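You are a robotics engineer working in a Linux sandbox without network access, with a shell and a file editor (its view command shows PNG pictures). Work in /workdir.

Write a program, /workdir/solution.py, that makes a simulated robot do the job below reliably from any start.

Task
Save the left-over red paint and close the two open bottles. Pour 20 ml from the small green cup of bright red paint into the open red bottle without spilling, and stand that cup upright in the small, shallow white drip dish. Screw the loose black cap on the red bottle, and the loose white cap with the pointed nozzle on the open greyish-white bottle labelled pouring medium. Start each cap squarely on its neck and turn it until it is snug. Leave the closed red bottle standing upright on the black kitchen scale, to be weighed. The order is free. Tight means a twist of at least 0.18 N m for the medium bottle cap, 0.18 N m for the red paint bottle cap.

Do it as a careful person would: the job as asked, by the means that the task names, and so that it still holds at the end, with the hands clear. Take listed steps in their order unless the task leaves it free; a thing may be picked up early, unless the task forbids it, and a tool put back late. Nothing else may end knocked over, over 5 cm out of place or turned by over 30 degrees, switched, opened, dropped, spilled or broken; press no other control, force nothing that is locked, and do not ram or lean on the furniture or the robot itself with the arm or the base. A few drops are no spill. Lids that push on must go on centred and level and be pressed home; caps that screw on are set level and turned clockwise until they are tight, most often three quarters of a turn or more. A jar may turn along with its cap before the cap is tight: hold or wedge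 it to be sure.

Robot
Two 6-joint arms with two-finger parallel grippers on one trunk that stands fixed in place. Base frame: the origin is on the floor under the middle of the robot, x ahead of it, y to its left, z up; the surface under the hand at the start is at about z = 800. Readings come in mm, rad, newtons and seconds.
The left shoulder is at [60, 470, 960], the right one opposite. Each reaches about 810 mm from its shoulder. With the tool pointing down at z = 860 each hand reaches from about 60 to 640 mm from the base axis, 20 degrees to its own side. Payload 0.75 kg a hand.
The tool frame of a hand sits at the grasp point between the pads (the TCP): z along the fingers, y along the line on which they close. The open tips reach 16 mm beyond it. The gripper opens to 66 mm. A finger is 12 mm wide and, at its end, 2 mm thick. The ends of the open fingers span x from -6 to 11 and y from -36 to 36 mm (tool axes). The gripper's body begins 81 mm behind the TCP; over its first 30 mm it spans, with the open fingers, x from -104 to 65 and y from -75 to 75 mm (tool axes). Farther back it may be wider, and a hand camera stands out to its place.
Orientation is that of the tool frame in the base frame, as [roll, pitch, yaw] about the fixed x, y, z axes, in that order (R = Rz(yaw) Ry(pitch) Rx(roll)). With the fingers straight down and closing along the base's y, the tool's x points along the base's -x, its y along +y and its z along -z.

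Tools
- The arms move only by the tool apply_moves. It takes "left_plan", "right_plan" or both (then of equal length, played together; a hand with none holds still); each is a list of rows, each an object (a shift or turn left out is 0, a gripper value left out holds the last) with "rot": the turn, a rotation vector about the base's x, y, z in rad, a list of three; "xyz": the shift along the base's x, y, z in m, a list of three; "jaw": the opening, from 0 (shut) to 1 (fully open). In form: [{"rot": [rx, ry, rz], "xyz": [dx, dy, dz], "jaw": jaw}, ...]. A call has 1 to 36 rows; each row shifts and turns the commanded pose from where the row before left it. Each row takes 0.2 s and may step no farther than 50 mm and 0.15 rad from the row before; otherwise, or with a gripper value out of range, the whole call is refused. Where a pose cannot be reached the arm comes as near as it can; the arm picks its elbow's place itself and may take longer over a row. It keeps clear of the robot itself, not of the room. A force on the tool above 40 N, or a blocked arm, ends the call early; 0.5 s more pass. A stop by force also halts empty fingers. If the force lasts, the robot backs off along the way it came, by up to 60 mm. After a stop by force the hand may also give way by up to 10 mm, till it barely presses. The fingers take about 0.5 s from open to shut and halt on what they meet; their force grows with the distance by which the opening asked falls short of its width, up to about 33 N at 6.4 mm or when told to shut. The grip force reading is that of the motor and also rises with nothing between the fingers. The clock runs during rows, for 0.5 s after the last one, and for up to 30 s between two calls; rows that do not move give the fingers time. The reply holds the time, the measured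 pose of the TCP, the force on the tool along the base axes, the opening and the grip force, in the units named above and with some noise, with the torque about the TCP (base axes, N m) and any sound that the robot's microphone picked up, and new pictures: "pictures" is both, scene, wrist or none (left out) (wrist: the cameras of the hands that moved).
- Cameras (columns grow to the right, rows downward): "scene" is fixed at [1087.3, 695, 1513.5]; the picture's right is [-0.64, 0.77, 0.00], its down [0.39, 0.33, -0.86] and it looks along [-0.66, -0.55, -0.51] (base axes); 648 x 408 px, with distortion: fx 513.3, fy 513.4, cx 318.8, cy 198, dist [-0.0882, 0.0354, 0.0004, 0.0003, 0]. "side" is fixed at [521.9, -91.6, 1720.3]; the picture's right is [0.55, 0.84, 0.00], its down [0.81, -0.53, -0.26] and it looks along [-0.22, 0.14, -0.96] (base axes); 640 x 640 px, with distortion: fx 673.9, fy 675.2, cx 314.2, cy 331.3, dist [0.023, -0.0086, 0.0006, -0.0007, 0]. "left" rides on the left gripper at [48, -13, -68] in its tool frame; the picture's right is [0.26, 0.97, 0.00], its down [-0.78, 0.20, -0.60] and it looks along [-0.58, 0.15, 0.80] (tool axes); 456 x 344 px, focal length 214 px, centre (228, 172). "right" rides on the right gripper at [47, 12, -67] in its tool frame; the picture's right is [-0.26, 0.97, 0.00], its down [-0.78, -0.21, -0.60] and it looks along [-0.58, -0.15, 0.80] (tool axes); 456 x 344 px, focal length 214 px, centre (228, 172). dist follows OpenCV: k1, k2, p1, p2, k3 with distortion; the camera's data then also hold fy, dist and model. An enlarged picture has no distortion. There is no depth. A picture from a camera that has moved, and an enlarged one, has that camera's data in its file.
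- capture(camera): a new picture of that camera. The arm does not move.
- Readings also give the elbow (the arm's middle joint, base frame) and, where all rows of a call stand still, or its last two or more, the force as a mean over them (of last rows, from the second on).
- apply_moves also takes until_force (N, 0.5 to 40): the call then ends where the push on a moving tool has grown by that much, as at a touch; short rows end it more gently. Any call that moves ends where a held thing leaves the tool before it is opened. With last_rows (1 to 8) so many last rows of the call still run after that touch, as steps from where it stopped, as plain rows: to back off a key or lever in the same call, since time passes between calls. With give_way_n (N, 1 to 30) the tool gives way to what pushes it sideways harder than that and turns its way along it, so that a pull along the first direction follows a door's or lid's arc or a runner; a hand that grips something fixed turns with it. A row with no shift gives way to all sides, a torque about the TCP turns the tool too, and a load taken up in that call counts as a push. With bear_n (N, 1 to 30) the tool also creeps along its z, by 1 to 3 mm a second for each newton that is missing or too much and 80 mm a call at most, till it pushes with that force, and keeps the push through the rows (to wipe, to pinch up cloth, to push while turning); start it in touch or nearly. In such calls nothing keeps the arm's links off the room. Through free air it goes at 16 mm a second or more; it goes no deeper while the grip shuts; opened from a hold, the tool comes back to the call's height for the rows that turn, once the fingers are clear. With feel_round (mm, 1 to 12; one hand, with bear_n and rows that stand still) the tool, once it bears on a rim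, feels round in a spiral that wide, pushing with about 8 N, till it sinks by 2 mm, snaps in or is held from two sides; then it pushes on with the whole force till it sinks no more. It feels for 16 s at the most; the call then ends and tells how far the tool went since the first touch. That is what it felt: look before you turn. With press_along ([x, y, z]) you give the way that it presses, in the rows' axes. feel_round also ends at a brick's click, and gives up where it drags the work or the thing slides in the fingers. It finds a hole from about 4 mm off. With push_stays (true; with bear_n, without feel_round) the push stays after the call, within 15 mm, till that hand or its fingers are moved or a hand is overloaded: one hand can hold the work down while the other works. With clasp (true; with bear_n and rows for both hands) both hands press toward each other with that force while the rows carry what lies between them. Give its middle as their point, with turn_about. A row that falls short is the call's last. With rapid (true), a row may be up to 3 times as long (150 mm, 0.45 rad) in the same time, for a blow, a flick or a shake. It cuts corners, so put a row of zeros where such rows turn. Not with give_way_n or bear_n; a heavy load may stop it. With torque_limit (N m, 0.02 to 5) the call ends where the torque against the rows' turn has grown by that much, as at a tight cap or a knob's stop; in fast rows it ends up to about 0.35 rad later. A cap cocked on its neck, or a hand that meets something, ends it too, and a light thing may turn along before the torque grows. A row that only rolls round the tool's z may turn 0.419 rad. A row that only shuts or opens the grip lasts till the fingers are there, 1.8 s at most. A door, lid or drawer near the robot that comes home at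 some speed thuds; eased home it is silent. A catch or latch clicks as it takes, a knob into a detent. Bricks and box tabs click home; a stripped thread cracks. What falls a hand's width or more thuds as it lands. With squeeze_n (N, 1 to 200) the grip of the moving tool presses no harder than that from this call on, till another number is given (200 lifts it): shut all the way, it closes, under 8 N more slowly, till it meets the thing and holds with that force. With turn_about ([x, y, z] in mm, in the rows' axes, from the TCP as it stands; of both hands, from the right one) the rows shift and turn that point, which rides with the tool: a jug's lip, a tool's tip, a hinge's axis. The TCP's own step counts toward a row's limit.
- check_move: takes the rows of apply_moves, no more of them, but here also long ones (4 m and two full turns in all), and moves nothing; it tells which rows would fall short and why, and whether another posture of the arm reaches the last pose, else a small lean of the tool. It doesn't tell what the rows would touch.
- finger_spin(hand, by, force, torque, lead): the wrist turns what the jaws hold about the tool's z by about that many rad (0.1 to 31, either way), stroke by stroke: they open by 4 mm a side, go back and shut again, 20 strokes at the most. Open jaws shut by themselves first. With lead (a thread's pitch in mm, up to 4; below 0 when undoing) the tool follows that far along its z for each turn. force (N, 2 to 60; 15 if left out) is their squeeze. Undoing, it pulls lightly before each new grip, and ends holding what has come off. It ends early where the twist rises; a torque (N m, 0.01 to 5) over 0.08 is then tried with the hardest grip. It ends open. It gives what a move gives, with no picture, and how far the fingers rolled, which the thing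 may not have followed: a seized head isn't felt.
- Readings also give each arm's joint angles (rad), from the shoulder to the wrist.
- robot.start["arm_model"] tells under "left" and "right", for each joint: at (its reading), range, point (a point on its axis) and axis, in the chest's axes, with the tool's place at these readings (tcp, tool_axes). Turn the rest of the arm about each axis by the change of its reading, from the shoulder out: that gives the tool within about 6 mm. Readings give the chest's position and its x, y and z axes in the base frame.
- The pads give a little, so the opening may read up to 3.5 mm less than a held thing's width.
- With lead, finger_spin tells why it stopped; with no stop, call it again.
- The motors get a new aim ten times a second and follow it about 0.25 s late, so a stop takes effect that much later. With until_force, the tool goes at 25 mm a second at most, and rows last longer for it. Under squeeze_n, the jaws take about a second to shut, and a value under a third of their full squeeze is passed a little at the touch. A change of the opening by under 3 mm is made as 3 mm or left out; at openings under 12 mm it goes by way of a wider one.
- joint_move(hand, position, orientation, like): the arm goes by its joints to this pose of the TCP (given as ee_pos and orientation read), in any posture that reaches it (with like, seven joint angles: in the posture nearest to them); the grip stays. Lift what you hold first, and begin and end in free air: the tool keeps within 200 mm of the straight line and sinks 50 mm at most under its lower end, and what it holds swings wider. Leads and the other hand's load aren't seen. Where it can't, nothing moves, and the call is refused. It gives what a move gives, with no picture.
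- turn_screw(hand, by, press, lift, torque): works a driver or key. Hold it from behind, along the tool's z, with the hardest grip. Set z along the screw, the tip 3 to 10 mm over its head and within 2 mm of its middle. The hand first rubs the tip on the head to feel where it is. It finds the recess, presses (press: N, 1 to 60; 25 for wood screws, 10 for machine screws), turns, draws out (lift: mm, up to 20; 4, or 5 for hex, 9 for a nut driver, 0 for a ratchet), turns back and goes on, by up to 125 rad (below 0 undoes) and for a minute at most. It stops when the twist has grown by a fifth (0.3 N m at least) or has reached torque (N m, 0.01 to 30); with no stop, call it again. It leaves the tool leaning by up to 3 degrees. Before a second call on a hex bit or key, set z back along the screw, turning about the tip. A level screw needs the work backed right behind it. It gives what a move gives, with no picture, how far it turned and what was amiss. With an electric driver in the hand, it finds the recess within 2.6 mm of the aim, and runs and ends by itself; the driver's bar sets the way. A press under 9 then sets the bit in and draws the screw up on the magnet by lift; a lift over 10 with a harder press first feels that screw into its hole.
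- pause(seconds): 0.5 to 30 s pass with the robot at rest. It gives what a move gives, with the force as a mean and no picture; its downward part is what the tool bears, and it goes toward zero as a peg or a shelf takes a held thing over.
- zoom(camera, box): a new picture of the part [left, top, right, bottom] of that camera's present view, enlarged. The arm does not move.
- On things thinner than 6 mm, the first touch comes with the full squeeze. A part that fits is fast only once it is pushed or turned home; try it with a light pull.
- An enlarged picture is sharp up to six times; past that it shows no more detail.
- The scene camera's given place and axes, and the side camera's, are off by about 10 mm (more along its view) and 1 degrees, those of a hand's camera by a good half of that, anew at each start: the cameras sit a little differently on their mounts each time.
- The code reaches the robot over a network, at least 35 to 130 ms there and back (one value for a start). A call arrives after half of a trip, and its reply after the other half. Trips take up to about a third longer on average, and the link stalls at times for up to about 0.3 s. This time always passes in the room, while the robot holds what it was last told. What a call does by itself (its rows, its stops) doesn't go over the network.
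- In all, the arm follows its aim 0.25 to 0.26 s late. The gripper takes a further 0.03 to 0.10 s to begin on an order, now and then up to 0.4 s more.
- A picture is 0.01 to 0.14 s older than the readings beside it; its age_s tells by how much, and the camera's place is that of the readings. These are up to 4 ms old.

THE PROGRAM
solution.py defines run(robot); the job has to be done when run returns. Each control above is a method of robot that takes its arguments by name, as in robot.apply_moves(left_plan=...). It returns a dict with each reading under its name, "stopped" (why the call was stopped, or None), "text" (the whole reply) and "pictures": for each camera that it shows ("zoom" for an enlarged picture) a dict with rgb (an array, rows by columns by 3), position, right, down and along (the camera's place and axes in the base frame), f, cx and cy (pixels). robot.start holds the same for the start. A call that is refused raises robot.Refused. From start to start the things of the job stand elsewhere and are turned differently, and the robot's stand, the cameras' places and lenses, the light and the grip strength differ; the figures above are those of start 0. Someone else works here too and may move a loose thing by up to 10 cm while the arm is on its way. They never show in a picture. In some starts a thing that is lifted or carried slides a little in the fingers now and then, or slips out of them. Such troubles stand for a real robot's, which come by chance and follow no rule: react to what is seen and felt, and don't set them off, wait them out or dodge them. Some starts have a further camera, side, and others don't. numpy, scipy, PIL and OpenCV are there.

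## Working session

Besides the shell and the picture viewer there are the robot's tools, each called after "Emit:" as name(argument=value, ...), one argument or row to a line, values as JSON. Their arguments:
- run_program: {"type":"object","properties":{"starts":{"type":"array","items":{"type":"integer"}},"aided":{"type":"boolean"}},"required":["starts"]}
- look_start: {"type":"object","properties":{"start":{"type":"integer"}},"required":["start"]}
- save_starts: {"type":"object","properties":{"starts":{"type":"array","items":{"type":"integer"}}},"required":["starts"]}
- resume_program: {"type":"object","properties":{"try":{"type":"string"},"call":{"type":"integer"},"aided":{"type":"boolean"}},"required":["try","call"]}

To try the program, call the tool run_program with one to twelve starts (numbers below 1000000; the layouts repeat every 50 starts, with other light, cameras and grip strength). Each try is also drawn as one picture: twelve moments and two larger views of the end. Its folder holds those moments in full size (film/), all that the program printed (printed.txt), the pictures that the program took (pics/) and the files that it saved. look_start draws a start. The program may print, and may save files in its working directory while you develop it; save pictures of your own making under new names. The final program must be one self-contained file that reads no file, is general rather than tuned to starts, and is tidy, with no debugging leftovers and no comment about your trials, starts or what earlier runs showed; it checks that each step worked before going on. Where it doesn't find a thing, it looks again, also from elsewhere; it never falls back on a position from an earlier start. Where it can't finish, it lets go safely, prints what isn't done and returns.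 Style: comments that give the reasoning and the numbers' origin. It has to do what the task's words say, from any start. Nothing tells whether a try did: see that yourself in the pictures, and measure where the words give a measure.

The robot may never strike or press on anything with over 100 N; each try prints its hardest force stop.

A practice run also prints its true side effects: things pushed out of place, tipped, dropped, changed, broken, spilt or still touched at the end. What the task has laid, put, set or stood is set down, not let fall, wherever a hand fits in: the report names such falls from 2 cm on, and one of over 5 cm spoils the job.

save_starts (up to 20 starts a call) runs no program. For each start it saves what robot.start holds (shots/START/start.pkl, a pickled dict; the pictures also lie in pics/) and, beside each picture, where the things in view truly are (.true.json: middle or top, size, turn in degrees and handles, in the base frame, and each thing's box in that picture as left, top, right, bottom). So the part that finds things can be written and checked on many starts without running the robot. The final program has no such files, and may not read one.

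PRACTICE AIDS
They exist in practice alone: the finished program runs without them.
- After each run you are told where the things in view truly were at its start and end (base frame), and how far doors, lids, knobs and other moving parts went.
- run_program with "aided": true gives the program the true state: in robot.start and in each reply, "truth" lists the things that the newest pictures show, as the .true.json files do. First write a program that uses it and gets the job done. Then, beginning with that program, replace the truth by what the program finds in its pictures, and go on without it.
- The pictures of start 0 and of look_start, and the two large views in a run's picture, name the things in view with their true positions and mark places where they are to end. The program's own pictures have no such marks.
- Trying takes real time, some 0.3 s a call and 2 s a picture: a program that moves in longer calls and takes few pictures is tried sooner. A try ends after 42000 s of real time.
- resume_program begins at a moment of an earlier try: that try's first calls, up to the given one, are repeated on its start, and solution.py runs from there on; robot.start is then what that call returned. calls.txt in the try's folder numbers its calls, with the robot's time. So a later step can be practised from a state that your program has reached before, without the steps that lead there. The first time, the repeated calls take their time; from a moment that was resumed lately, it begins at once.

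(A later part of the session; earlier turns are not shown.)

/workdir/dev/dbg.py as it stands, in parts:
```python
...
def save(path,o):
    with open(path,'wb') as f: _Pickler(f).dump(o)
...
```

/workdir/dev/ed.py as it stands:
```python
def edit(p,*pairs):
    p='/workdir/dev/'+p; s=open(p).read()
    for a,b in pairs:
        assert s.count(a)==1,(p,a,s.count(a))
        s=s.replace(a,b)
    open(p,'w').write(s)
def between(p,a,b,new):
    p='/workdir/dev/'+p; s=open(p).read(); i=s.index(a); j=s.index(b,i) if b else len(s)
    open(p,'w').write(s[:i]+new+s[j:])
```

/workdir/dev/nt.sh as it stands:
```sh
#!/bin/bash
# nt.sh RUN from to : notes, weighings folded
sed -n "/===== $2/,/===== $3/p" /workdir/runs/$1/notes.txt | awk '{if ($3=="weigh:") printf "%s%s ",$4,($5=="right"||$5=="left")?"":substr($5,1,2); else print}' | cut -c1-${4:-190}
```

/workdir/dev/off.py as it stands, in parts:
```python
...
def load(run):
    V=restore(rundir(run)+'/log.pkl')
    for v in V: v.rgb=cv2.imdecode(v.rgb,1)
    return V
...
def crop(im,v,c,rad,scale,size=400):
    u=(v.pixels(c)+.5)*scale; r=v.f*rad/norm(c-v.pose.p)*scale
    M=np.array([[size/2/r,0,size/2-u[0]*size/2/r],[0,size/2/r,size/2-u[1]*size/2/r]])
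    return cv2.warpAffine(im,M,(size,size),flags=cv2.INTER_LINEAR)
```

View /workdir/runs/047_start96/film.png

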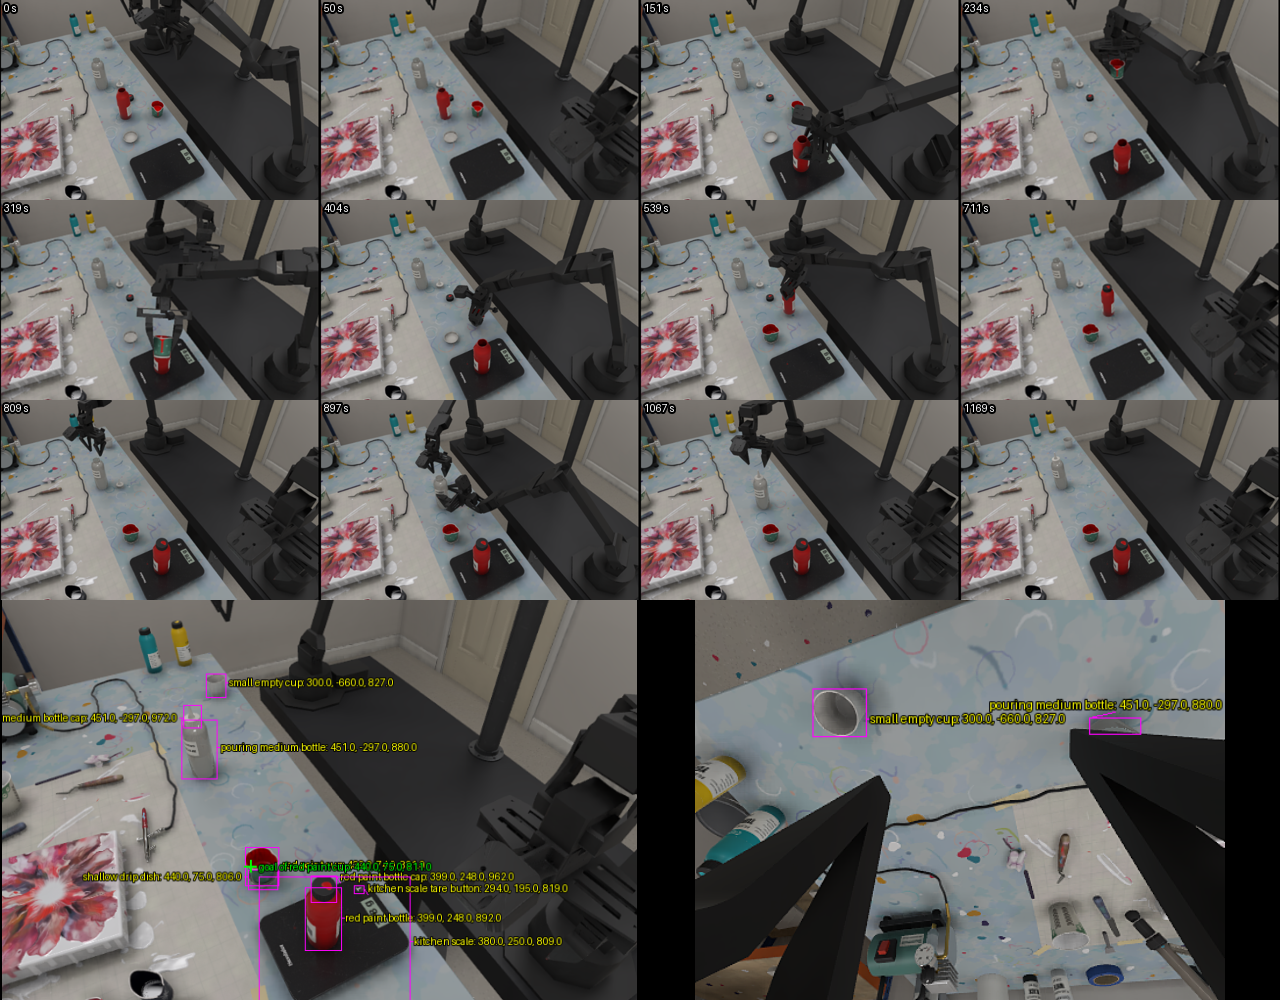

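```bash
cd /workdir; dev/nt.sh 047_start96 2 3 200; echo; dev/nt.sh 047_start97 3 4 200
```

```text
 334.0 #191 ===== 2 stand the cup in the dish
 337.6 #192   settle left [491. 187. 983.] [2.  0.  1.6] -> [2.  0.  1.6] 0.3deg n 0 F [-21.  13.  -7.]
 340.7 #193   settle left [442.  65. 983.] [-0.8 -2.2 -0.8] -> [-0.8 -2.2 -0.8] 0.6deg n 0 F [-23.  23. -10.]
 343.8 #194   settle left [442.  65. 855.] [ 0.5 -1.3  3.7] -> [ 0.5 -1.3  3.7] 0.7deg n 0 F [ 4. -6.  5.]
 343.8 #194 carry:left  
 343.8 #197 refresh:left False 
 343.8 #200 measure_held:cup,left at [443.5  67.3 820.2] moved [ 0.3  0.5 -0.2] [ 0.1 -0.9  1.4] deg tilt 1.0 like 0.51  
 343.8 #203 measure:dish,left at [443.8  64.5 800. ] moved [ 0.8 -0.7  0. ] [0. 0. 0.] deg tilt 0.0 like 0.51  
 351.5 #206   settle left [444.  64. 817.] [-4.6  4.6 -4.1] -> [-0.1  0.6 -0.1] 0.1deg n 2 F [-12.  13.   2.]
 354.8 #208   settle left [444.  64. 809.] [-2.   2.6 -2.5] -> [-1.5  0.9 -1.3] 0.4deg n 1 F [ 9. -8.  7.]
 361.5 #214 measure_held:cup,left at [445.6  66.7 805.3] moved [1.8 1.3 5.6] [ 3.5 -3.9 -1. ] deg tilt 5.4 like 0.28  
 366.8 #216   settle left [442.  66. 850.] [-0.2  0.1 -0.3] -> [-0.2  0.1 -0.3] 0.0deg n 0 F [ -0.   0. -10.]
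 372.2 #217   settle left [444.  64. 850.] [ 0.1 -0.9 -0.3] -> [ 0.1 -0.9 -0.3] 0.4deg n 0 F [ 16. -16.  -5.]
 372.2 #217 carry:left  
 372.2 #220 refresh:left False 
 372.2 #223 measure_held:cup,left at [447.   61.1 831.2] moved [ 2.1 -5.8  6.9] [-6.5 -4.1 -3.5] deg tilt 7.3 like 0.42  
 372.2 #226 measure:dish,left at [441.3  69.7 800. ] moved [-2.5  5.2  0. ] [0. 0. 0.] deg tilt 0.0 like 0.50  
 383.8 #231   settle left [441.  70. 817.] [ 0.6 -0.3  4.7] -> [ 0.5 -0.7 -0.5] 0.7deg n 4 F [ 18. -18.  -5.]
 385.8 #232   settle left [441.  70. 809.] [ 0.4 -0.5 -1.7] -> [ 0.4 -0.5 -1.7] 0.3deg n 0 F [ 9. -9. 12.]
 392.0 #238 measure_held:cup,left at [437.7  74.4 811.5] moved [-4.3  6.9  4. ] [11.7  6.4 -4.3] deg tilt 12.5 like 0.49  
 396.1 #239 put:left,dish TROUBLE the cup can't be set down there as it is held
 400.6 #241   settle left [321.  59. 850.] [ 1.6 -3.2  4.3] -> [ 0.5 -0.7  0.5] 0.3deg n 1 F [  0.   3. -10.]
 403.1 #243   settle left [321.  59. 836.] [ 4.3 -3.3 16.1] -> [ 0.9  2.8 -0.8] 0.2deg n 1 F [ -1.   1. -10.]
 403.1 #243 carry:left  
 403.1 #246 refresh:left False 
 403.1 #249 measure_held:cup,left at [315.8  56.2 821.4] moved [-1.  -0.9  1.6] [-0.9  1.5  2. ] deg tilt 1.8 like 0.44  
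 412.9 #254   settle left [319.  60. 813.] [-1.9 -0.9  0.9] -> [-0.1 -0.2  1.8] 0.3deg n 4 F [ 4. -4.  5.]
 415.0 #255   settle left [319.  60. 805.] [ 0.1 -0.2 -2. ] -> [ 0.1 -0.2 -2. ] 0.2deg n 0 F [ 3. -4.  5.]
 421.2 #261 measure_held:cup,left at [320.6  58.2 801.2] moved [ 1.8 -0.6 -1.2] [ 2.1 -1.4  0.8] deg tilt 2.6 like 0.36  
 425.3 #262 jaws: left (66.0,) -> 66.0 F 0.0 
 435.8 #266 release:left  
 435.8 #266 put:left  
 435.8 #274 ===== 2 stand the cup in the dish
 440.7 #275 jaws: left (66.0,) -> 66.0 F 0.1 
 447.8 #277   settle left [321.  57. 890.] [ 0.2  1.1 -2.4] -> [ 0.2  1.1 -2.4] 0.4deg n 0 F [ 3. -4.  6.]
 447.8 #280 refresh:left False 
 447.8 #283 measure:cup,left at [325.3  58.6 800. ] moved [4.7 0.4 0. ] [ 0.   0.  -0.5] deg tilt 0.0 like 0.61  
 456.9 #288   settle left [326.  58. 875.] [ 2.9  0.3 -0.6] -> [-0.4 -0.   1.1] 0.6deg n 4 F [-0.  2.  2.]
 460.6 #290   settle left [326.  58. 833.] [ 0.2  0.6 -1.5] -> [0.6 0.4 0.7] 0.2deg n 1 F [ 4. -5.  5.]
 463.4 #291 jaws: left (0, 8) -> 47.1 F 5.6 
 465.5 #292   settle left [325.  57. 851.] [-0.5  0.2 -1.7] -> [-0.5  0.2 -1.7] 0.2deg n 0 F [  0.   1. -10.]
 465.5 #295 measure_held:cup,left at [325.5  58.3 822.3] moved [0.5 0.2 0.6] [0.1 0.2 1. ] deg tilt 0.1 like 0.51  
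 465.5 #295 take:cup  cpu 5
 468.5 #296   settle left [325.  57. 854.] [-0.3  0.8 -1. ] -> [-0.3  0.8 -1. ] 0.0deg n 0 F [ -1.   2. -10.]
 472.6 #298   settle left [441.  68. 854.] [-0.2 -3.6  4.3] -> [-0.4 -0.7 -0.8] 0.3deg n 1 F [-18.  20.  -2.]
 472.6 #298 carry:left  
 472.6 #301 refresh:left False 
 472.6 #304 measure_held:cup,left at [442.8  69.2 824.8] moved [ 1.5 -0.6 -0.8] [-0.4 -0.6 -0.6] deg tilt 0.9 like 0.53  
 472.6 #307 measure:dish,left at [441.8  69.  800. ] moved [ 0.5 -0.7  0. ] [0. 0. 0.] deg tilt 0.0 like 0.50  
 480.6 #310   settle left [442.  69. 817.] [1.3 0.8 3.1] -> [ 0.6 -0.3 -0.1] 0.5deg n 2 F [-19.  18.  -2.]
 482.6 #311   settle left [442.  69. 809.] [ 1.4 -1.1  3.3] -> [ 1.4 -1.1  3.3] 0.4deg n 0 F [ 6. -6.  5.]
 484.7 #315 measure_held:cup,left at [440.6  68.7 804.3] moved [-0.9  0.2  0.2] [-0.3 -0.  -0.3] deg tilt 0.3 like 0.51  
 488.9 #316 jaws: left (66.0,) -> 66.0 F 0.0 
 497.2 #319 release:left  
 497.2 #319 put:left,dish  cpu 4
 497.2 #321 measure:cup at [441.3  68.7 804. ] moved [0.6 0.1 0. ] [ 0.   0.  -0.1] deg tilt 0.0 like 0.65  
 497.2 #321 check_standing:cup  
 497.2 #321 ===== 3 close the red bottle

 313.2 #204 ===== 3 close the red bottle
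 323.8 #205 jaws: left (66.0,) -> 66.1 F 0.1 
 328.0 #207   settle left [ 379.  268. 1005.] [-1.6 -0.2 -3.6] -> [0.6 0.3 0.2] 0.5deg n 1 F [ 3. -1.  7.]
 328.0 #210 refresh:left False 
 328.0 #213 measure:red bottle,left at [402.4 252.6 818. ] moved [-0.   0.1  0. ] [0. 0. 0.] deg tilt 0.0 like 0.60  
 332.6 #215   settle left [382. 265. 991.] [-0.3 -1.4  0.1] -> [-0.2 -0.7  0.9] 0.2deg n 1 F [1. 2. 6.]
 335.6 #216   settle left [401. 254. 920.] [-0.2 -0.1  0.4] -> [-0.2 -0.1  0.4] 0.3deg n 0 F [ 2. -0.  7.]
 337.3 #217 jaws: left (0, 28) -> 51.4 F 25.1 
 340.5 #219   settle left [401. 254. 939.] [ 3.3 -1.3  6.2] -> [ 0.6 -0.1  0.3] 0.2deg n 1 F [ -1.  -1. -12.]
 340.5 #222 measure_held:red bottle,left at [401.7 252.9 838.1] moved [-0.  -0.1  0.4] [ 0.2  1.  -0. ] deg tilt 1.2 like 0.50  
 340.5 #222 take:red bottle  cpu 6
 347.3 #223   settle left [311. 132. 938.] [0.5 0.1 0.3] -> [0.5 0.1 0.3] 0.4deg n 0 F [-8. 12. -4.]
 350.4 #224   settle left [317. -19. 938.] [-0.1  0.1  3.9] -> [-0.1  0.1  3.9] 0.3deg n 0 F [-9. 20. -6.]
 351.4 #225   settle left [317. -19. 920.] [ 0.3 -0.3  0.7] -> [ 0.3 -0.3  0.7] 0.2deg n 0 F [ 2. -4.  5.]
 351.4 #225 carry:left  
 351.4 #228 refresh:left False 
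 351.4 #231 measure_held:red bottle,left at [315.  -21.5 818.7] moved [-0.5 -0.7 -1.1] [-0.8 -0.6  0. ] deg tilt 0.8 like 0.20  
 359.4 #234   settle left [318. -22. 813.] [ 1.   0.6 -1.7] -> [ 0.1 -0.7  1.2] 0.4deg n 2 F [-2.  2.  2.]
 361.3 #235   settle left [318. -22. 805.] [-0.4  0.2 -0.8] -> [-0.4  0.2 -0.8] 0.4deg n 0 F [ 3. -5.  4.]
 363.3 #239 measure_held:red bottle,left at [317.3 -22.  800.1] moved [-0.1  0.1  0.1] [-0.2  0.3  0. ] deg tilt 0.4 like 0.30  
 367.9 #240 jaws: left (66.0,) -> 65.5 F 0.0 
 376.5 #243 release:left  
 376.5 #243 put:left  cpu 7
 376.5 #245 measure:red bottle at [318.  -21.9 800. ] moved [0.7 0.1 0. ] [0. 0. 0.] deg tilt 0.0 like 0.51  
 376.5 #245 check_standing:red bottle  
 378.3 #246 jaws: left (66.0,) -> 65.5 F 0.2 
 386.9 #249   settle left [287.  38. 891.] [ 1.7 -1.7  4. ] -> [-0.2 -1.   1. ] 0.4deg n 1 F [-5.  7.  8.]
 386.9 #252 refresh:left False 
 389.7 #254   settle left [294.  24. 890.] [ 0.2  0.1 -0.5] -> [ 0.2  0.1 -0.5] 0.2deg n 0 F [-4. 11.  7.]
 397.9 #260   settle left [314. -14. 886.] [ 1.2 -0.2  1.1] -> [-0.2 -0.6  0.7] 0.3deg n 5 F [ 1. -6.  4.]
 399.7 #261 jaws: left (0, 28) -> 51.1 F 25.6 
 402.1 #263 jaws: right (66.0,) -> 66.1 F 0.1 
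 408.2 #265   settle right [ 365. -135.  860.] [1.3 0.5 1.1] -> [1.3 0.5 1.1] 0.4deg n 0 F [2. 3. 6.]
 408.2 #268 refresh:right False 
 408.2 #271 measure:black cap,right at [ 365.1 -136.1  800. ] moved [ 0.3 -0.   0. ] [0. 0. 0.] deg tilt 0.0 like 0.57  
 413.7 #274   settle right [ 365. -135.  845.] [-2.1  0.6  0.1] -> [0.3 0.3 0.5] 0.4deg n 2 F [ -8. -11.   1.]
 416.8 #276   settle right [ 365. -135.  820.] [ 0.9 -0.4  0.3] -> [0.2 0.3 1. ] 0.3deg n 1 F [1. 4. 6.]
 419.8 #277 jaws: right (0, 15) -> 33.9 F 16.0 
 421.8 #278   settle right [ 365. -136.  837.] [-0.6 -0.3  1.2] -> [-0.6 -0.3  1.2] 0.2deg n 0 F [-2. -1. -9.]
 421.8 #281 measure_held:black cap,right at [ 366.7 -136.7  818.8] moved [ 1.  -0.8  0. ] [-0.5  2.4  0. ] deg tilt 2.5 like 0.39  
 421.8 #281 take:black cap  
 426.7 #282   settle right [ 366. -136.  995.] [ 1.2  1.1 -1.6] -> [ 1.2  1.1 -1.6] 0.3deg n 0 F [ -1.  -2. -10.]
 435.9 #284   settle right [299. -37. 995.] [-0.5 -1.3 -3. ] -> [-0.5 -1.3 -3. ] 0.6deg n 0 F [ -8. -17.  -4.]
 435.9 #284 carry:right  
 435.9 #288 measure_held:black cap,right at [301.8 -37.  981.4] moved [ 0.9 -0.7  0.3] [0.9 0.  0. ] deg tilt 2.9 like 0.23  
 435.9 #291 measure:red bottle,right at [318.  -24.9 799.2] moved [-2.4  0.8 -1. ] [0.7 0.6 0. ] deg tilt 0.3 like 0.52  
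 443.7 #294   settle right [319. -25. 961.] [-1.1  1.3 -0.8] -> [-0.1 -0.3 -0.1] 0.3deg n 2 F [ -8. -15.  -4.]
 449.1 #298   settle right [319. -25. 953.] [-0.7 -1.1 -2. ] -> [-3.  -0.9 -2.2] 0.6deg n 3 F [13. 24.  5.]
 452.9 #300 jaws: right (0,) -> 33.9 F 31.6 
 455.9 #301   bear right [6] {} moved [-0.1  0.1 -5.9] z 955.6 rolled 0.00 T [-0.43, 0.39, -0.05] None
 463.7 #302   bear right [5.  2.5] {'torque_limit': 0.3} moved [ 0.8  0.8 -1.8] z 953.8 rolled 2.51 T [-0.14, 0.11, 0.07] None
 465.1 #303 jaws: right (0,) -> 33.9 F 32.3 
 472.7 #304   bear right [5.   2.88] {'torque_limit': 0.3} moved [-0.5 -1.5 -2.3] z 951.5 rolled 2.31 T [-0.05, 0.24, 0.0]  hand): the torque grew by the amount asked; t
 475.0 #306 jaws: right (np.float64(49.8),) -> 49.7 F 0.0 
 484.8 #309   settle right [318. -25. 956.] [0.5 1.8 5.6] -> [ 0.2 -0.9  1.1] 0.3deg n 2 F [-13. -21.  -6.]
 486.3 #310 jaws: right (0,) -> 34.3 F 32.6 
 487.4 #311   bear right [5.  1.8] {'torque_limit': 0.3} moved [-0.4  0.8  0.1] z 955.0 rolled 0.04 T [0.34, -0.32, -0.32] hand): the torque grew by the amount asked; th
 489.8 #313 jaws: right (66.0,) -> 66.1 F 0.0 
 499.8 #316 release:right  
 501.4 #317 jaws: left (66.0,) -> 65.5 F 0.0 
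 512.3 #321 release:left  
 512.3 #323 measure:red bottle TROUBLE the red bottle is not seen standing where it should
 518.1 #328 measure:red bottle,right TROUBLE the red bottle is not seen standing where it should
 518.1 #328 check_standing:red bottle TROUBLE the red bottle is not seen standing where it should
 579.1 #358 search:red bottle True [313. -16. 800.]  cpu 5
 579.1 #358 ===== 3 close the red bottle
 588.5 #359 jaws: left (66.0,) -> 65.5 F 0.1 
 596.1 #361   settle left [282.  44. 891.] [-0.4 -0.2  1. ] -> [-0.4 -0.2  1. ] 0.2deg n 0 F [-3.  8.  9.]
 596.1 #364 refresh:left False 
 599.1 #366   settle left [289.  31. 890.] [0.6 0.6 0.9] -> [0.6 0.6 0.9] 0.1deg n 0 F [-4. 11.  8.]
 603.8 #369   settle left [309.  -8. 886.] [1.6 0.3 0.2] -> [ 0.4  0.5 -0.1] 0.2deg n 2 F [-5. 10.  6.]
 605.6 #370 jaws: left (0, 28) -> 51.1 F 25.3 
 608.0 #372 jaws: right (66.0,) -> 66.1 F 0.0 
 624.5 #380   settle right [313. -16. 958.] [1.2 0.9 1.9] -> [-0.3 -0.5  1.4] 0.5deg n 6 F [ 6. 11.  6.]
 626.2 #381 jaws: right (0,) -> 34.3 F 33.1 
 627.3 #382   bear right [5.  3.5] {'torque_limit': 0.3} moved [-1.4  0.8  0.1] z 956.9 rolled 0.04 T [0.51, -0.32, -0.21] hand): the torque grew by the amount asked; th
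 629.6 #384 jaws: right (np.float64(49.8),) -> 50.0 F 0.0 
 630.6 #385   settle right [313. -17. 957.] [ 0.9 -1.9 -0.3] -> [ 0.9 -1.9 -0.3] 0.6deg n 0 F [2. 4. 0.]
 632.1 #386 jaws: right (0,) -> 34.3 F 33.0 
 633.2 #387   bear right [5.  1.8] {'torque_limit': 0.3} moved [-1.1 -0.1  0.9] z 958.4 rolled 0.03 T [0.45, -0.28, -0.24] hand): the torque grew by the amount asked; th
 635.6 #389 jaws: right (66.0,) -> 66.1 F 0.1 
 645.9 #392 release:right  
 647.5 #393 jaws: left (66.0,) -> 65.8 F 0.0 
 654.7 #396 STOPPED the left arm balked with its wrist straight [418.99 146.79 982.3 ]
 659.4 #398 release:left  
 659.4 #400 measure:red bottle at [311.8 -16.7 800. ] moved [-1.4  2.2  0. ] [0. 0. 0.] deg tilt 0.0 like 0.50  
 659.4 #400 check_standing:red bottle  
 659.4 #400 ===== 4 stand the red bottle on the scale
```

```bash
cd /workdir; python3 - <<'E'
from PIL import Image
ims=[Image.open(f'runs/047_start{s}/film.png') for s in (97,98,99,56,57)]
W,H=ims[0].size
out=Image.new('RGB',(640*2,400*3))
for k,im in enumerate(ims):
    out.paste(im.crop((0,600,640,1000)),((k%2)*640,(k//2)*400))
out.save('dev/m1.png')
E
ls runs/047_start98/film | head -20; for s in 96 97 98 99 56 57; do echo $s; dev/nt.sh 047_start$s 1 2 400 | grep -E "tip:|^[0-9N]" | cut -c1-160; done; grep -l -i "ml" shots/*/pics/*.true.json | head -3
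```

```text
00_0s.png
01_48s.png
02_119s.png
03_162s.png
04_222s.png
05_277s.png
06_373s.png
07_457s.png
08_589s.png
09_719s.png
10_798s.png
11_893s.png
96
149 149  250.4 #116 measure:red bottle,left,right at [400.8 243.1 818. ] moved [-0.1 -0.1  0. ] [0. 0. 0.] deg tilt 0.0 like 0.51  
 260.9 #122 tip:left 0.0 -> 24.0 
149 149 149  268.7 #130 tip:left 24.0 -> 30.0 
149 149 149  275.1 #137 tip:left 30.0 -> 36.0 
149 149 149  280.5 #143 tip:left 36.0 -> 42.0 
149 149 149  285.7 #149 tip:left 42.0 -> 48.0 
149 149 149  291.0 #155 tip:left 48.0 -> 54.0 
152 156 158 160 161 161 162 160  304.2 #171 tip:left 54.0 -> 62.2 
165 169 171 172 173 173 173  315.5 #185 tip:left 62.2 -> 47.2 
 324.4 #187 tip:left 47.2 -> 0.0 
174  334.0 #191 ===== 2 stand the cup in the dish
97
149 149  212.9 #112 measure:red bottle,left,right at [402.5 252.5 818. ] moved [-0.1  0.2  0. ] [0. 0. 0.] deg tilt 0.0 like 0.59  
 223.4 #119 tip:left 0.0 -> 24.0 
149 149 149  228.1 #125 tip:left 24.0 -> 30.0 
149 149 149  232.7 #131 tip:left 30.0 -> 36.0 
149 149 149  237.4 #137 tip:left 36.0 -> 42.0 
149 149 149  242.1 #143 tip:left 42.0 -> 48.0 
149 149 149  246.8 #149 tip:left 48.0 -> 54.0 
133 155 157 158 157  254.9 #159 tip:left 54.0 -> 65.0 
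167 172 174 175 176  262.2 #169 tip:left 65.0 -> 50.0 
 271.1 #171 tip:left 50.0 -> 0.0 
174  279.7 #175 ===== 2 stand the cup in the dish
98
149 149  216.6 #105 measure:red bottle,left,right at [398.8 299.9 818. ] moved [0. 0. 0.] [0. 0. 0.] deg tilt 0.0 like 0.58  
 226.7 #111 tip:left 0.0 -> 24.0 
149 149 149  232.7 #118 tip:left 24.0 -> 30.0 
149 149 149  237.5 #124 tip:left 30.0 -> 36.0 
149 149 149  242.3 #130 tip:left 36.0 -> 42.0 
149 149 149  247.1 #136 tip:left 42.0 -> 48.0 
149 149 149  252.0 #142 tip:left 48.0 -> 54.0 
150 153 154 155 156 156 157 157 158 158 158  268.4 #164 tip:left 54.0 -> 65.0 
165 171 172 173 174 174 174  278.7 #178 tip:left 65.0 -> 50.0 
 287.6 #180 tip:left 50.0 -> 0.0 
175  296.7 #184 ===== 2 stand the cup in the dish
99
149 149  218.6 #102 measure:red bottle,left,right at [392.1 352.  818. ] moved [0. 0. 0.] [0. 0. 0.] deg tilt 0.0 like 0.59  
 231.3 #110 tip:left 0.0 -> 24.0 
149 149 149  236.4 #116 tip:left 24.0 -> 30.0 
149 149 149  241.6 #122 tip:left 30.0 -> 36.0 
149 149 149  246.8 #128 tip:left 36.0 -> 42.0 
149 149 149  252.0 #134 tip:left 42.0 -> 48.0 
149 149 149  257.1 #140 tip:left 48.0 -> 54.0 
152 154 155 155 156 156 156  270.3 #155 tip:left 54.0 -> 66.5 
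172 174 175 175 176  279.7 #166 tip:left 66.5 -> 51.5 
 289.0 #168 tip:left 51.5 -> 0.0 
176  298.2 #172 ===== 2 stand the cup in the dish
56
149 149  216.5 #114 measure:red bottle,left,right at [454.4 299.3 818. ] moved [-0.1 -0.1  0. ] [0. 0. 0.] deg tilt 0.0 like 0.53  
 226.3 #120 tip:left 0.0 -> 24.0 
149 149 149  232.2 #127 tip:left 24.0 -> 30.0 
149 149 149  236.8 #133 tip:left 30.0 -> 36.0 
149 149 149  241.5 #139 tip:left 36.0 -> 42.0 
149 149 149  246.1 #145 tip:left 42.0 -> 48.0 
149 149 149  250.8 #151 tip:left 48.0 -> 54.0 
150 154 155 157 158 159 159 160 160 160  265.1 #171 tip:left 54.0 -> 63.6 
163 169 171 172 173 173 174 174 174  277.6 #189 tip:left 63.6 -> 48.6 
 286.6 #191 tip:left 48.6 -> 0.0 
174  295.4 #195 ===== 2 stand the cup in the dish
57
149 149  212.3 #111 measure:red bottle,left,right at [402.9 196.8 818. ] moved [0.  0.1 0. ] [0. 0. 0.] deg tilt 0.0 like 0.50  
 223.3 #118 tip:left 0.0 -> 24.0 
149 149 149  228.1 #124 tip:left 24.0 -> 30.0 
149 149 149  232.9 #130 tip:left 30.0 -> 36.0 
149 149 149  237.8 #136 tip:left 36.0 -> 42.0 
149 149 149  242.6 #142 tip:left 42.0 -> 48.0 
149 149 149  247.4 #148 tip:left 48.0 -> 54.0 
150 153 155 156 156 157 158 158 159 159 160 160 160  266.2 #174 tip:left 54.0 -> 63.6 
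164 170 172 173 174 174 175 175 175  279.2 #192 tip:left 63.6 -> 48.6 
 288.2 #194 tip:left 48.6 -> 0.0 
175  296.3 #198 ===== 2 stand the cup in the dish
```

View /workdir/dev/m1.png

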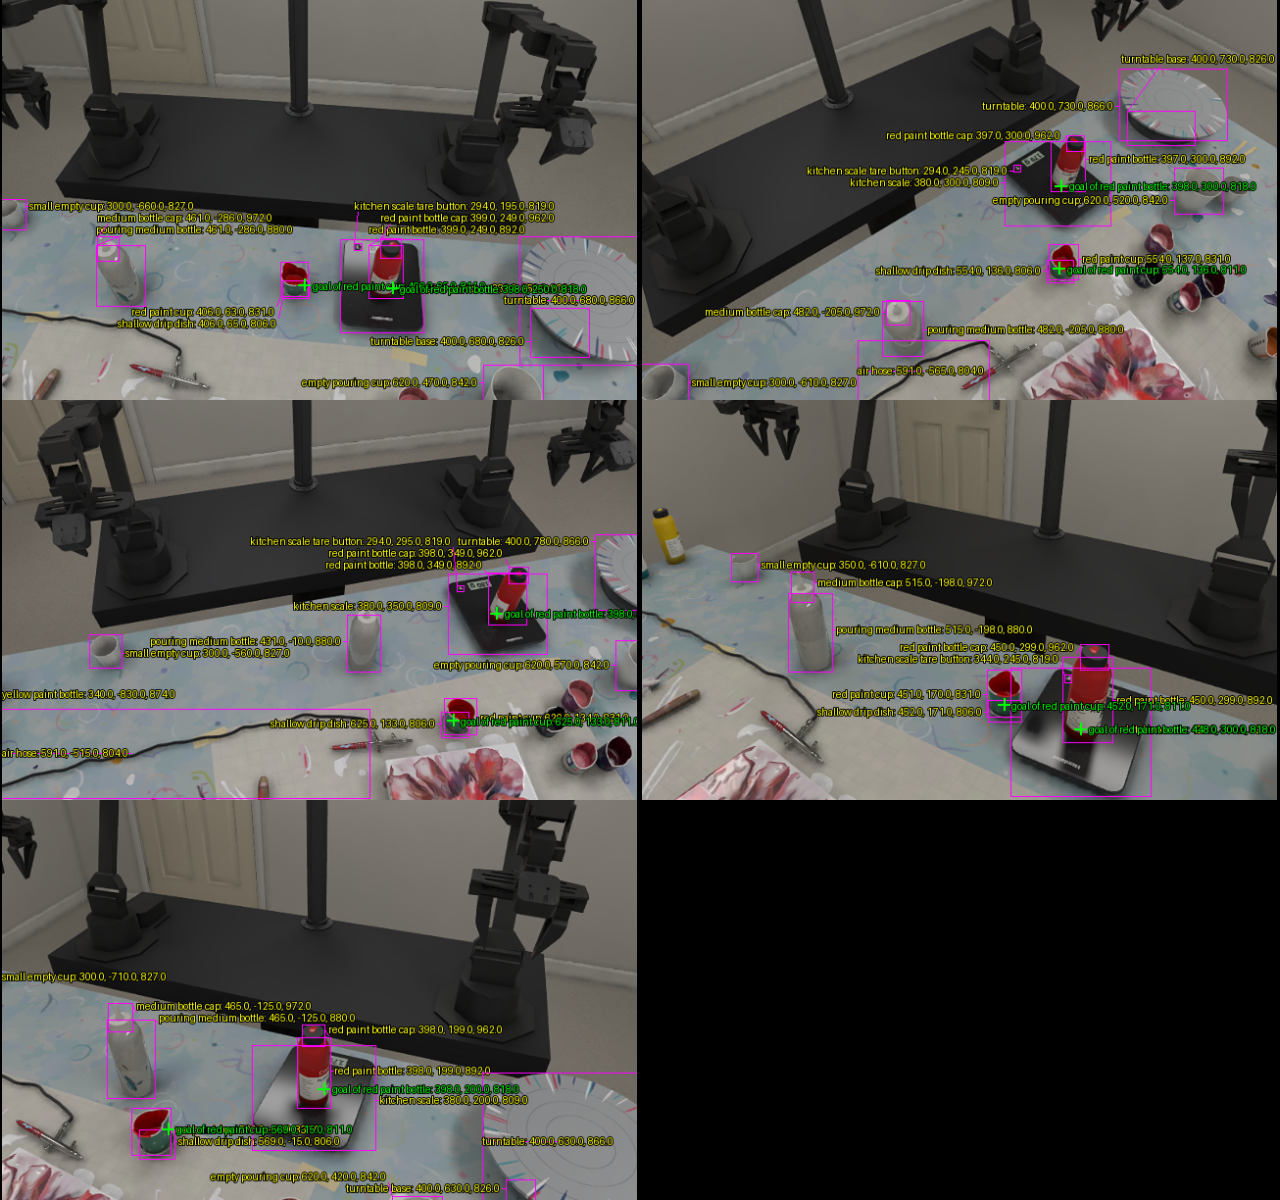

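```bash
cd /workdir; grep -rn -i "density" dev/*.py dev/src_029/* | cut -c1-220 | head -20; ls runs; python3 - <<'E'
import json,glob
f=sorted(glob.glob('shots/0/pics/*side*.true.json')+glob.glob('shots/1/pics/*side*.true.json'))
d=json.load(open(f[0]))
d=d if isinstance(d,list) else d.get('things',d)
for t in d:
    if 'red' in t['name'] or 'scale' in t['name']: print(t)
E
```

```text
dev/lib.py:1925:DENSITY = 1.33  # g/ml, from weighing known volumes of this paint on the scale
dev/lib.py:2001:                    return (grams - self.tare) / DENSITY
dev/lib_v1.py:1772:DENSITY = 1.12  # g/ml: the scale's gain over the fall of the paint's level in the cup
dev/lib_v1.py:1837:                    return (grams - self.tare) / DENSITY
dev/src_029/80_job.py:187:DENSITY = 1.12  # g/ml: the scale's gain over the fall of the paint's level in the cup
dev/src_029/80_job.py:252:                    return (grams - self.tare) / DENSITY
005_start21
006_start21
007_start21
008_start21
008_start3
009_start3
009_start9
010_start3
011_start3
012_start3
013_start3
014_start3
015_start3
016_start3
017_start3
018_start3
019_start3
020_start3
021_start3
022_start3
023_start0
023_start12
023_start21
023_start34
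023_start45
023_start7
024_start0
025_start0
025_start1
025_start2
026_start0
027_start0
028_start0
028_start7
029_start60
029_start61
029_start62
029_start63
029_start64
029_start65
030_start64
031_start0
032_start0
032_start64
033_start66
033_start67
033_start68
033_start69
033_start70
033_start71
033_start72
033_start73
034_start70
035_start70
036_start66
036_start70
036_start72
036_start74
036_start75
036_start76
037_start77
037_start78
037_start79
037_start80
038_start70
038_start81
038_start82
038_start83
038_start84
038_start85
039_start70
040_start70
041_start70
042_start70
043_start70
044_start77
044_start78
044_start86
044_start87
045_start78
045_start86
045_start87
046_start88
046_start89
046_start90
046_start91
046_start92
046_start93
046_start94
046_start95
047_start56
047_start57
047_start96
047_start97
047_start98
047_start99
{'name': 'red paint cup', 'centre': [486.0, 87.0, 827.0], 'size': [59.0, 54.0, 54.0], 'yaw': -118.0, 'tilt': 0, 'foot_top_z': [800.0, 854.0], 'box': [393, 387, 441, 431]}
{'name': 'red paint bottle', 'centre': [259.0, -27.0, 874.0], 'size': [53.0, 53.0, 149.0], 'yaw': -72.0, 'tilt': 0, 'foot_top_z': [800.0, 949.0], 'box': [226, 278, 272, 342]}
{'name': 'kitchen scale pan', 'top': [398.0, 250.0, 818.0], 'size': [146.0, 140.0], 'yaw': -90.0}
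{'name': 'kitchen scale tare button', 'centre': [294.0, 195.0, 819.0], 'handles': [[294.0, 195.0, 821.0]], 'moves': 'slides', 'axis': [0.0, 0.0, -1.0], 'now': -0.0, 'shut_open': [0.0, 2.0], 'box': [392, 254, 404, 265]}
{'name': 'red paint bottle cap', 'centre': [360.0, -140.0, 808.0], 'size': [36.0, 36.0, 16.0], 'yaw': -90.0, 'tilt': 0, 'foot_top_z': [800.0, 816.0], 'box': [208, 413, 236, 442]}
{'name': 'kitchen scale', 'centre': [380.0, 250.0, 809.0], 'size': [170.0, 220.0, 18.0], 'yaw': -90.0, 'tilt': 0, 'foot_top_z': [800.0, 818.0], 'box': [376, 203, 554, 379]}
```

```bash
cd /workdir; grep -n "^DENSITY" runs/0[2-3]*/solution.py | awk -F: '{print $1, $3, $4}' | cut -c1-170 | awk '!s[$2 $3 $4 $5 $6 $7 $8]++'; for r in 028_start0 030_start64 031_start0 032_start0 032_start64; do echo "== $r"; cat runs/$r/printed.txt | cut -c1-300 | head -20; done; ls -la --time-style=full-iso dev/*.py | sort -k6,7 | awk '{print $6,substr($7,1,5),$9}' | tail -45 | tr '\n' ';'
```

```text
runs/024_start0/solution.py DENSITY = 1.12  # g/ml  the scale's gain over the fall of the paint's level in the cup
runs/033_start66/solution.py DENSITY = 1.33  # g/ml, from weighing known volumes of this paint on the scale 
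== 028_start0
20.5 ml poured
time 717.6 calls 458 pics 183 cpu 121
== 030_start64
time 838.9 calls 499 pics 64 cpu 33
== 031_start0
grams [0, 0] call 32
grams [56, 56] call 73
grams [12, 12] call 120
time 275.8 calls 120 pics 51 cpu 86
== 032_start0
grams [0, 0] call 32
grams [None, None] call 70
grams [None, 47] call 123
time 270.8 calls 123 pics 51 cpu 80
== 032_start64
grams [0, 0] call 32
grams [56, 56] call 72
grams [46, 46] call 124
time 267.5 calls 124 pics 51 cpu 75
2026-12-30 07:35 dev/t4.py;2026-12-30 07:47 dev/t5.py;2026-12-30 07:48 dev/ed.py;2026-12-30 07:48 dev/t6.py;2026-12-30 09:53 dev/e11.py;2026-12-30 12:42 dev/lib_v1.py;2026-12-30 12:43 dev/e12.py;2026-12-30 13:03 dev/t7.py;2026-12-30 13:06 dev/e13.py;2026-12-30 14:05 dev/mv2.py;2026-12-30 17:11 dev/lv.py;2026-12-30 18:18 dev/t8.py;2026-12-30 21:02 dev/show.py;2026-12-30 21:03 dev/e14.py;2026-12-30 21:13 dev/t10.py;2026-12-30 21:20 dev/t9.py;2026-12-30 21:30 dev/mock_extra.py;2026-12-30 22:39 dev/t20.py;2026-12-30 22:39 dev/t21.py;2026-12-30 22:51 dev/noside.py;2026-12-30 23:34 dev/t22.py;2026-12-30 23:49 dev/t23.py;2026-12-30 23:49 dev/t24.py;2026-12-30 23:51 dev/e15.py;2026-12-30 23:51 dev/replay.py;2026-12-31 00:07 dev/t25.py;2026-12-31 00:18 dev/t26.py;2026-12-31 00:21 dev/t27.py;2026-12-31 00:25 dev/t28.py;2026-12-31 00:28 dev/t29.py;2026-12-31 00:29 dev/e16.py;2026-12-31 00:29 dev/dbg.py;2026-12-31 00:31 dev/t30.py;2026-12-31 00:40 dev/t31.py;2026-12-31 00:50 dev/mock.py;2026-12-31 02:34 dev/x.py;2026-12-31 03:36 dev/t32.py;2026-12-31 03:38 dev/t33.py;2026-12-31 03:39 dev/t34.py;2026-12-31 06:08 dev/t35.py;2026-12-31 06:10 dev/t36.py;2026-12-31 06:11 dev/t37.py;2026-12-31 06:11 dev/t38.py;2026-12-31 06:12 dev/t39.py;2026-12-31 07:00 dev/lib.py;
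```

```bash
cd /workdir; cat dev/e16.py | cut -c1-200; echo ------; cat dev/t29.py | cut -c1-200 | head -40; echo -----; cat dev/t30.py | cut -c1-200 | head -40
```

```text
from ed import *
edit('src/60_find.py',
("""        known, thing.pose = thing.pose, None
""","""        known, thing.pose = thing.pose, None
        # Another place has to look clearly more like it than the one where it was last seen.
        rival = self.likeness(thing, known, views)[0] + 0.08 if known else 0
"""),
("""            scores = [self.likeness(thing, pose, views)[0] for pose in poses]
            if max(scores, default=0) > self.FOUND:
                thing.pose = poses[np.argmax(scores)]
                return True
""","""            for score, pose in by_cost((-self.likeness(thing, pose, views)[0], pose) for pose in poses):
                if -score > self.FOUND and (-score > rival or not self.differ(pose, known)):
                    thing.pose = pose
                    return True
"""),
('''        """Two things can't stand in one place, save the cup in the dish and whatever is on the scale."""
        return all(norm((pose.p - other.pose.p)[:2]) > 0.6 * (thing.shape.radius + other.shape.radius)
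                   for other in self.others(thing, self.scale)
                   if {thing, other} != {self.cup, self.dish} and thing is not self.scale)
''','''        """Two things can't stand in one place, save the cup in the dish and whatever is on the scale."""
        return thing is self.scale or pose.p[0] > self.edge and all(
            norm((pose.p - other.pose.p)[:2]) > 0.6 * (thing.shape.radius + other.shape.radius)
            for other in self.others(thing, self.scale) if {thing, other} != {self.cup, self.dish})
'''))
between('src/60_find.py','    def refresh(self','    def close_ups','''    def refresh(self, arm):
        """Checks with a hand's camera and the fixed ones that nothing has been moved, and follows what
        has. Says whether anything had."""
        views = [self.eyes.look(arm)] + [self.eyes.take(name) for name in self.eyes.fixed]
        moved = False
        for thing in filter(self.in_the_open, self.things.values()):
            before = thing.pose
            likeness, sight = self.likeness(thing, before, views)
            if sight > 0.5 and likeness < self.FOUND and self.search(thing, views, before.p - 150, before.p + 150):
                moved |= self.differ(thing.pose, before)
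        return moved

''')
edit('src/80_job.py',("self.world.refresh(arm, thing) or","self.world.refresh(arm) or"),("self.world.refresh(arm, support) or","self.world.refresh(arm) or"),
("self.world.refresh(arm, self.red):","self.world.refresh(arm):"),
("""        self.put(thing.carrier or self.take(thing, plan), place, yaws, support)
        self.world.measure(thing)
""","""        self.put(thing.carrier or self.take(thing, plan), place, yaws, support)
        self.check_standing(thing)

    def check_standing(self, thing):
        \"\"\"Where the fixed cameras don't show a thing standing as it was left, a hand looks from above.\"\"\"
        try:
            self.world.measure(thing)
        except Trouble:
            stance = cheapest(cheapest(Room(self.world, arm, [thing]).grips(thing, thing.pose, TILTS[:5]))
                              for arm in self.planner.free_arms())
            if not stance:
                raise
            self.travel(stance.arm, stance.joints)
            self.eyes.look(stance.arm)
            self.world.measure(thing, stance.arm)
            self.park(stance.arm)
"""),
("""        self.release(holder)
        self.world.measure(bottle)
""","""        self.release(holder)
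        self.check_standing(bottle)
"""))
edit('src/40_link.py',("""        view = self.take(arm.name)
        fit = self.table""","""        arm.cal.local = np.zeros(6)
        view = self.take(arm.name)
        fit = self.table"""),
("""        view.pose = arm.cal.camera(view.joints)
        return view

    def overview""","""            view.pose = arm.cal.camera(view.joints)
        return view

    def overview"""))
between('src/40_link.py','    def adjust(self',None,'''    def adjust(self, views, search, given):
        """Calibrates both arms from their pictures, and returns the pose of the map's camera that
        fits these and its given pose best."""
        sightings = {name: [] for name in self.arms}
        for view in views:
            view.pose = self.arms[view.name].cal.camera(view.joints)
            fit = self.table.locate(view, search)
            if fit:
                sightings[view.name].append((view, fit))
        if min(map(len, sightings.values())) < 2:
            raise Trouble("a hand's camera doesn't recognise the table")
        left, right = self.arms["left"].cal, self.arms["right"].cal
        off, spread = self.table.source.minus(given), np.repeat([12, 0.017], 3)  # as stated for the fixed cameras

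        def misfit(x):
            return np.r_[left.misfit(x[:16], sightings["left"], x[32:]),
                         right.misfit(x[16:32], sightings["right"], x[32:]), (off + x[32:]) / spread]
        x = least_squares(misfit, np.r_[left.x, right.x, np.zeros(6)],
                          x_scale=np.r_[left.SPREAD, right.SPREAD, spread], max_nfev=20).x
        left.x, right.x = x[:16], x[16:32]
        return self.table.source.plus(x[32:])
''')
between('src/30_arm.py','    def add(self, q, pose, normal):','class Arm:','''    def misfit(self, x, sightings, shift):
        """How badly the unknowns x explain located pictures (view, fit), with the map's camera shifted."""
        rows = [x / self.SPREAD]
        for view, fit in sightings:
            spread = np.linalg.inv(fit.normal + 1e-7 * np.eye(6)) + np.diag(self.SLACK ** 2)
            miss = self.camera(view.joints, x).minus(view.pose) - fit.lean @ shift
            e = np.linalg.solve(np.linalg.cholesky(spread), miss)
            # One bad fit must not bend the whole model.
            rows += [e / (1 + e @ e / 25) ** 0.25, fit.warp @ np.r_[shift, 1]]
        return np.concatenate(rows)

    def anchor(self, view, fit):
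        """Makes the model agree with one located picture, for the moves near by."""
        true = view.joints + self.error(view.joints)
        miss, J = jacobian(lambda q: (self.kin.forward(q) * self.seat()).minus(view.pose), true)
        self.local -= np.linalg.solve(J.T @ fit.normal @ J + np.eye(6) / 0.004 ** 2, J.T @ fit.normal @ miss)


''')
edit('src/30_arm.py',("        self.sightings = []  # (joint readings, located camera pose, weight matrix)\n",""),("at the newest sighting","in the newest picture"))
edit('src/40_link.py',("arm.cal.anchor(view.joints, view.pose, fit.normal)","arm.cal.anchor(view, fit)"))
edit('src/20_table.py',("""        return Fit(A.T @ A, lean, np.linalg.qr(np.c_[B - A @ lean, b - A @ x], mode="r"))
""","""        # Neighbouring patches overlap, so a fit is about three times less sure than it seems.
        return Fit(A.T @ A / 9, lean, np.linalg.qr(np.c_[B - A @ lean, b - A @ x], mode="r") / 3)
"""))
------
from off import *
class R: pass
rows=[]
pts=np.array(list(product(np.arange(290,560,30),np.arange(-280,400,30),(810,880,950))),float)
C=[(240,0,170),(200,-130,170),(200,-130,260),(140,-200,260),(240,0,280),(200,130,170),(140,200,260)]
for f in sorted(glob.glob('/workdir/shots/*/start.pkl'),key=lambda f:int(f.split('/')[-2]))[:50]:
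    s=pickle.load(open(f,'rb')); row=[]
    for name in ('left','right'):
        kin=Kinematics(s,name)
        for cam in ('scene','side'):
            eye=np.array(s['pictures'][cam]['position'])
            for c in C:
                p=kin.shoulder+np.array(c)*[1,kin.side,1]; q=kin.inverse(Pose(p,tool_axes(bearing(p-kin.shoulder))))
                row.append(Posture(kin,q,66).hides(pts,eye).mean()*100 if q is not None else -1)
    rows.append(row)
    if max(row[0],row[7],row[14],row[21])>1: print(f.split('/')[-2],np.round(s['pictures']['scene']['position']),np.round(s['pictures']['side']['position']),np.round(row).astype(int).reshape(4,-1).tol
print(np.mean(rows,0).reshape(4,-1))
-----
from t10 import *
from replay import RUNS
for run in RUNS[int(sys.argv[1])::2]:
    job,k,calls=restore(rundir(run)+'/state_1.pkl')
    for W,g in scenes(run):
        if not g[0].tag.startswith('measure:') or g[0].name not in('left','right') or g[0].joints[4]>-0.6 or 'bottle' not in g[0].tag: continue
        t=W.things[name_of(g[0].fits[0][0])]; p=t.pose; hid=W.hider(t); arm=job.arms[g[0].name]
        tool=g[0].pose*arm.cal.seat().inverse()
        if tool.axis[2]<-.3: continue
        h,s=fit_outline(t.shape,p,g[:1],[4,4,0,0,0,0],hid)
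        f,s2=fit_outline(t.shape,p,g[1:],[3,3,0,0,0,0],hid)
        keep=g[0].pose; arm.cal.local=np.zeros(6); g[0].pose=arm.cal.camera(g[0].joints); h0,s0=fit_outline(t.shape,p,g[:1],[4,4,0,0,0,0],hid); g[0].pose=keep
        print(run,g[0].call,t.name[:3],g[0].name[0],'hand-used',((h.p-p.p)@tool.R)[1:].round(1),'%.2f like %.2f'%(s,W.likeness(t,h,g[:1])[0]),'| hand-fixed',((h.p-f.p)@tool.R)[1:].round(1),'| no local
```

```bash
cd /workdir; tail -45 runs/032_start64/solution.py | cut -c1-170; ls runs/031_start0 runs/032_start64; tail -3 runs/031_start0/calls.txt | cut -c1-200
```

```text
RESUME=None; STOP=None
_steps=Job.steps
def _steps_(self):
    JOB[0]=self; steps=_steps(self); first=0
    def wrapped(k,n,f):
        def g():
            if k==STOP: raise KeyboardInterrupt
            note('=====',k,n)
            if k: save('state_%d.pkl'%k,(self,k,CALLS[0]))
            return f()
        return g
    return [(n,wrapped(k,n,f)) for k,(n,f) in enumerate(steps)][getattr(self,'first',0):]
Job.steps=_steps_
_run=run; _Job=Job
def run(robot):
    ROBOT[0]=robot
    if RESUME:
        job,k,CALLS[0]=restore(RESUME); job.first=k; job.link.readings.update(robot.start)
        Job.__init__=lambda self,robot:None
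        Job.__new__=lambda cls,*a:job if a else object.__new__(cls)
    try: _run(robot)
    except KeyboardInterrupt: pass
    except Exception: print(traceback.format_exc()[-900:])
    finally: dump(); print('time',now(),'calls',CALLS[0],'pics',len(LOG),'cpu',round(time.process_time()))

def _exp(self):
    def w():
        self.link.call("pause",seconds=2)
        print('grams',[self.weigh([n]) for n in self.eyes.fixed],'call',CALLS[0])
    w()
    self.bring(self.cup, PAN, support=self.scale); w()
    fake=Thing('fake',self.red.shape,[])
    for spot in sorted(self.planner.spots(self.red),key=lambda p:norm(p-[400,60,800]))[::2]:
        fake.rest=Pose(spot); self.planner.red=fake
        if norm(spot-self.red.pose.p)>70 and self.planner.pour_grip(self.cup.pose): break
    arm=self.take(self.cup,self.planner.pour_grip)
    _,pouring,path=self.planner.pouring(Room(self.world,arm,[self.cup]),self.cup.held.inverse(),arm.pose,arm.joints)
    self.carry(arm,pouring.ready()); arm.go(pouring.cup(0)*self.cup.held.inverse(),30,within=2)
    self.tip(arm,pouring,0,54,8); self.link.call("pause",seconds=10); self.tip(arm,pouring,54,39,20); self.link.call("pause",seconds=4); self.tip(arm,pouring,39,0,15)
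    arm.line(pouring.ready()*self.cup.held.inverse(),30)
    self.bring(self.cup, PAN, support=self.scale); w()
def _st(self):
    JOB[0]=self
    return [('look',self.look_around),('exp',partial(_exp,self))]
Job.steps=_st
runs/031_start0:
calls.txt
film
film.png
log.pkl
moves.pkl
notes.txt
pics
printed.txt
solution.py

runs/032_start64:
calls.txt
film
film.png
log.pkl
moves.pkl
notes.txt
pics
printed.txt
solution.py
118 275.8 s pause
119 275.9 s zoom
120 276.0 s zoom
```

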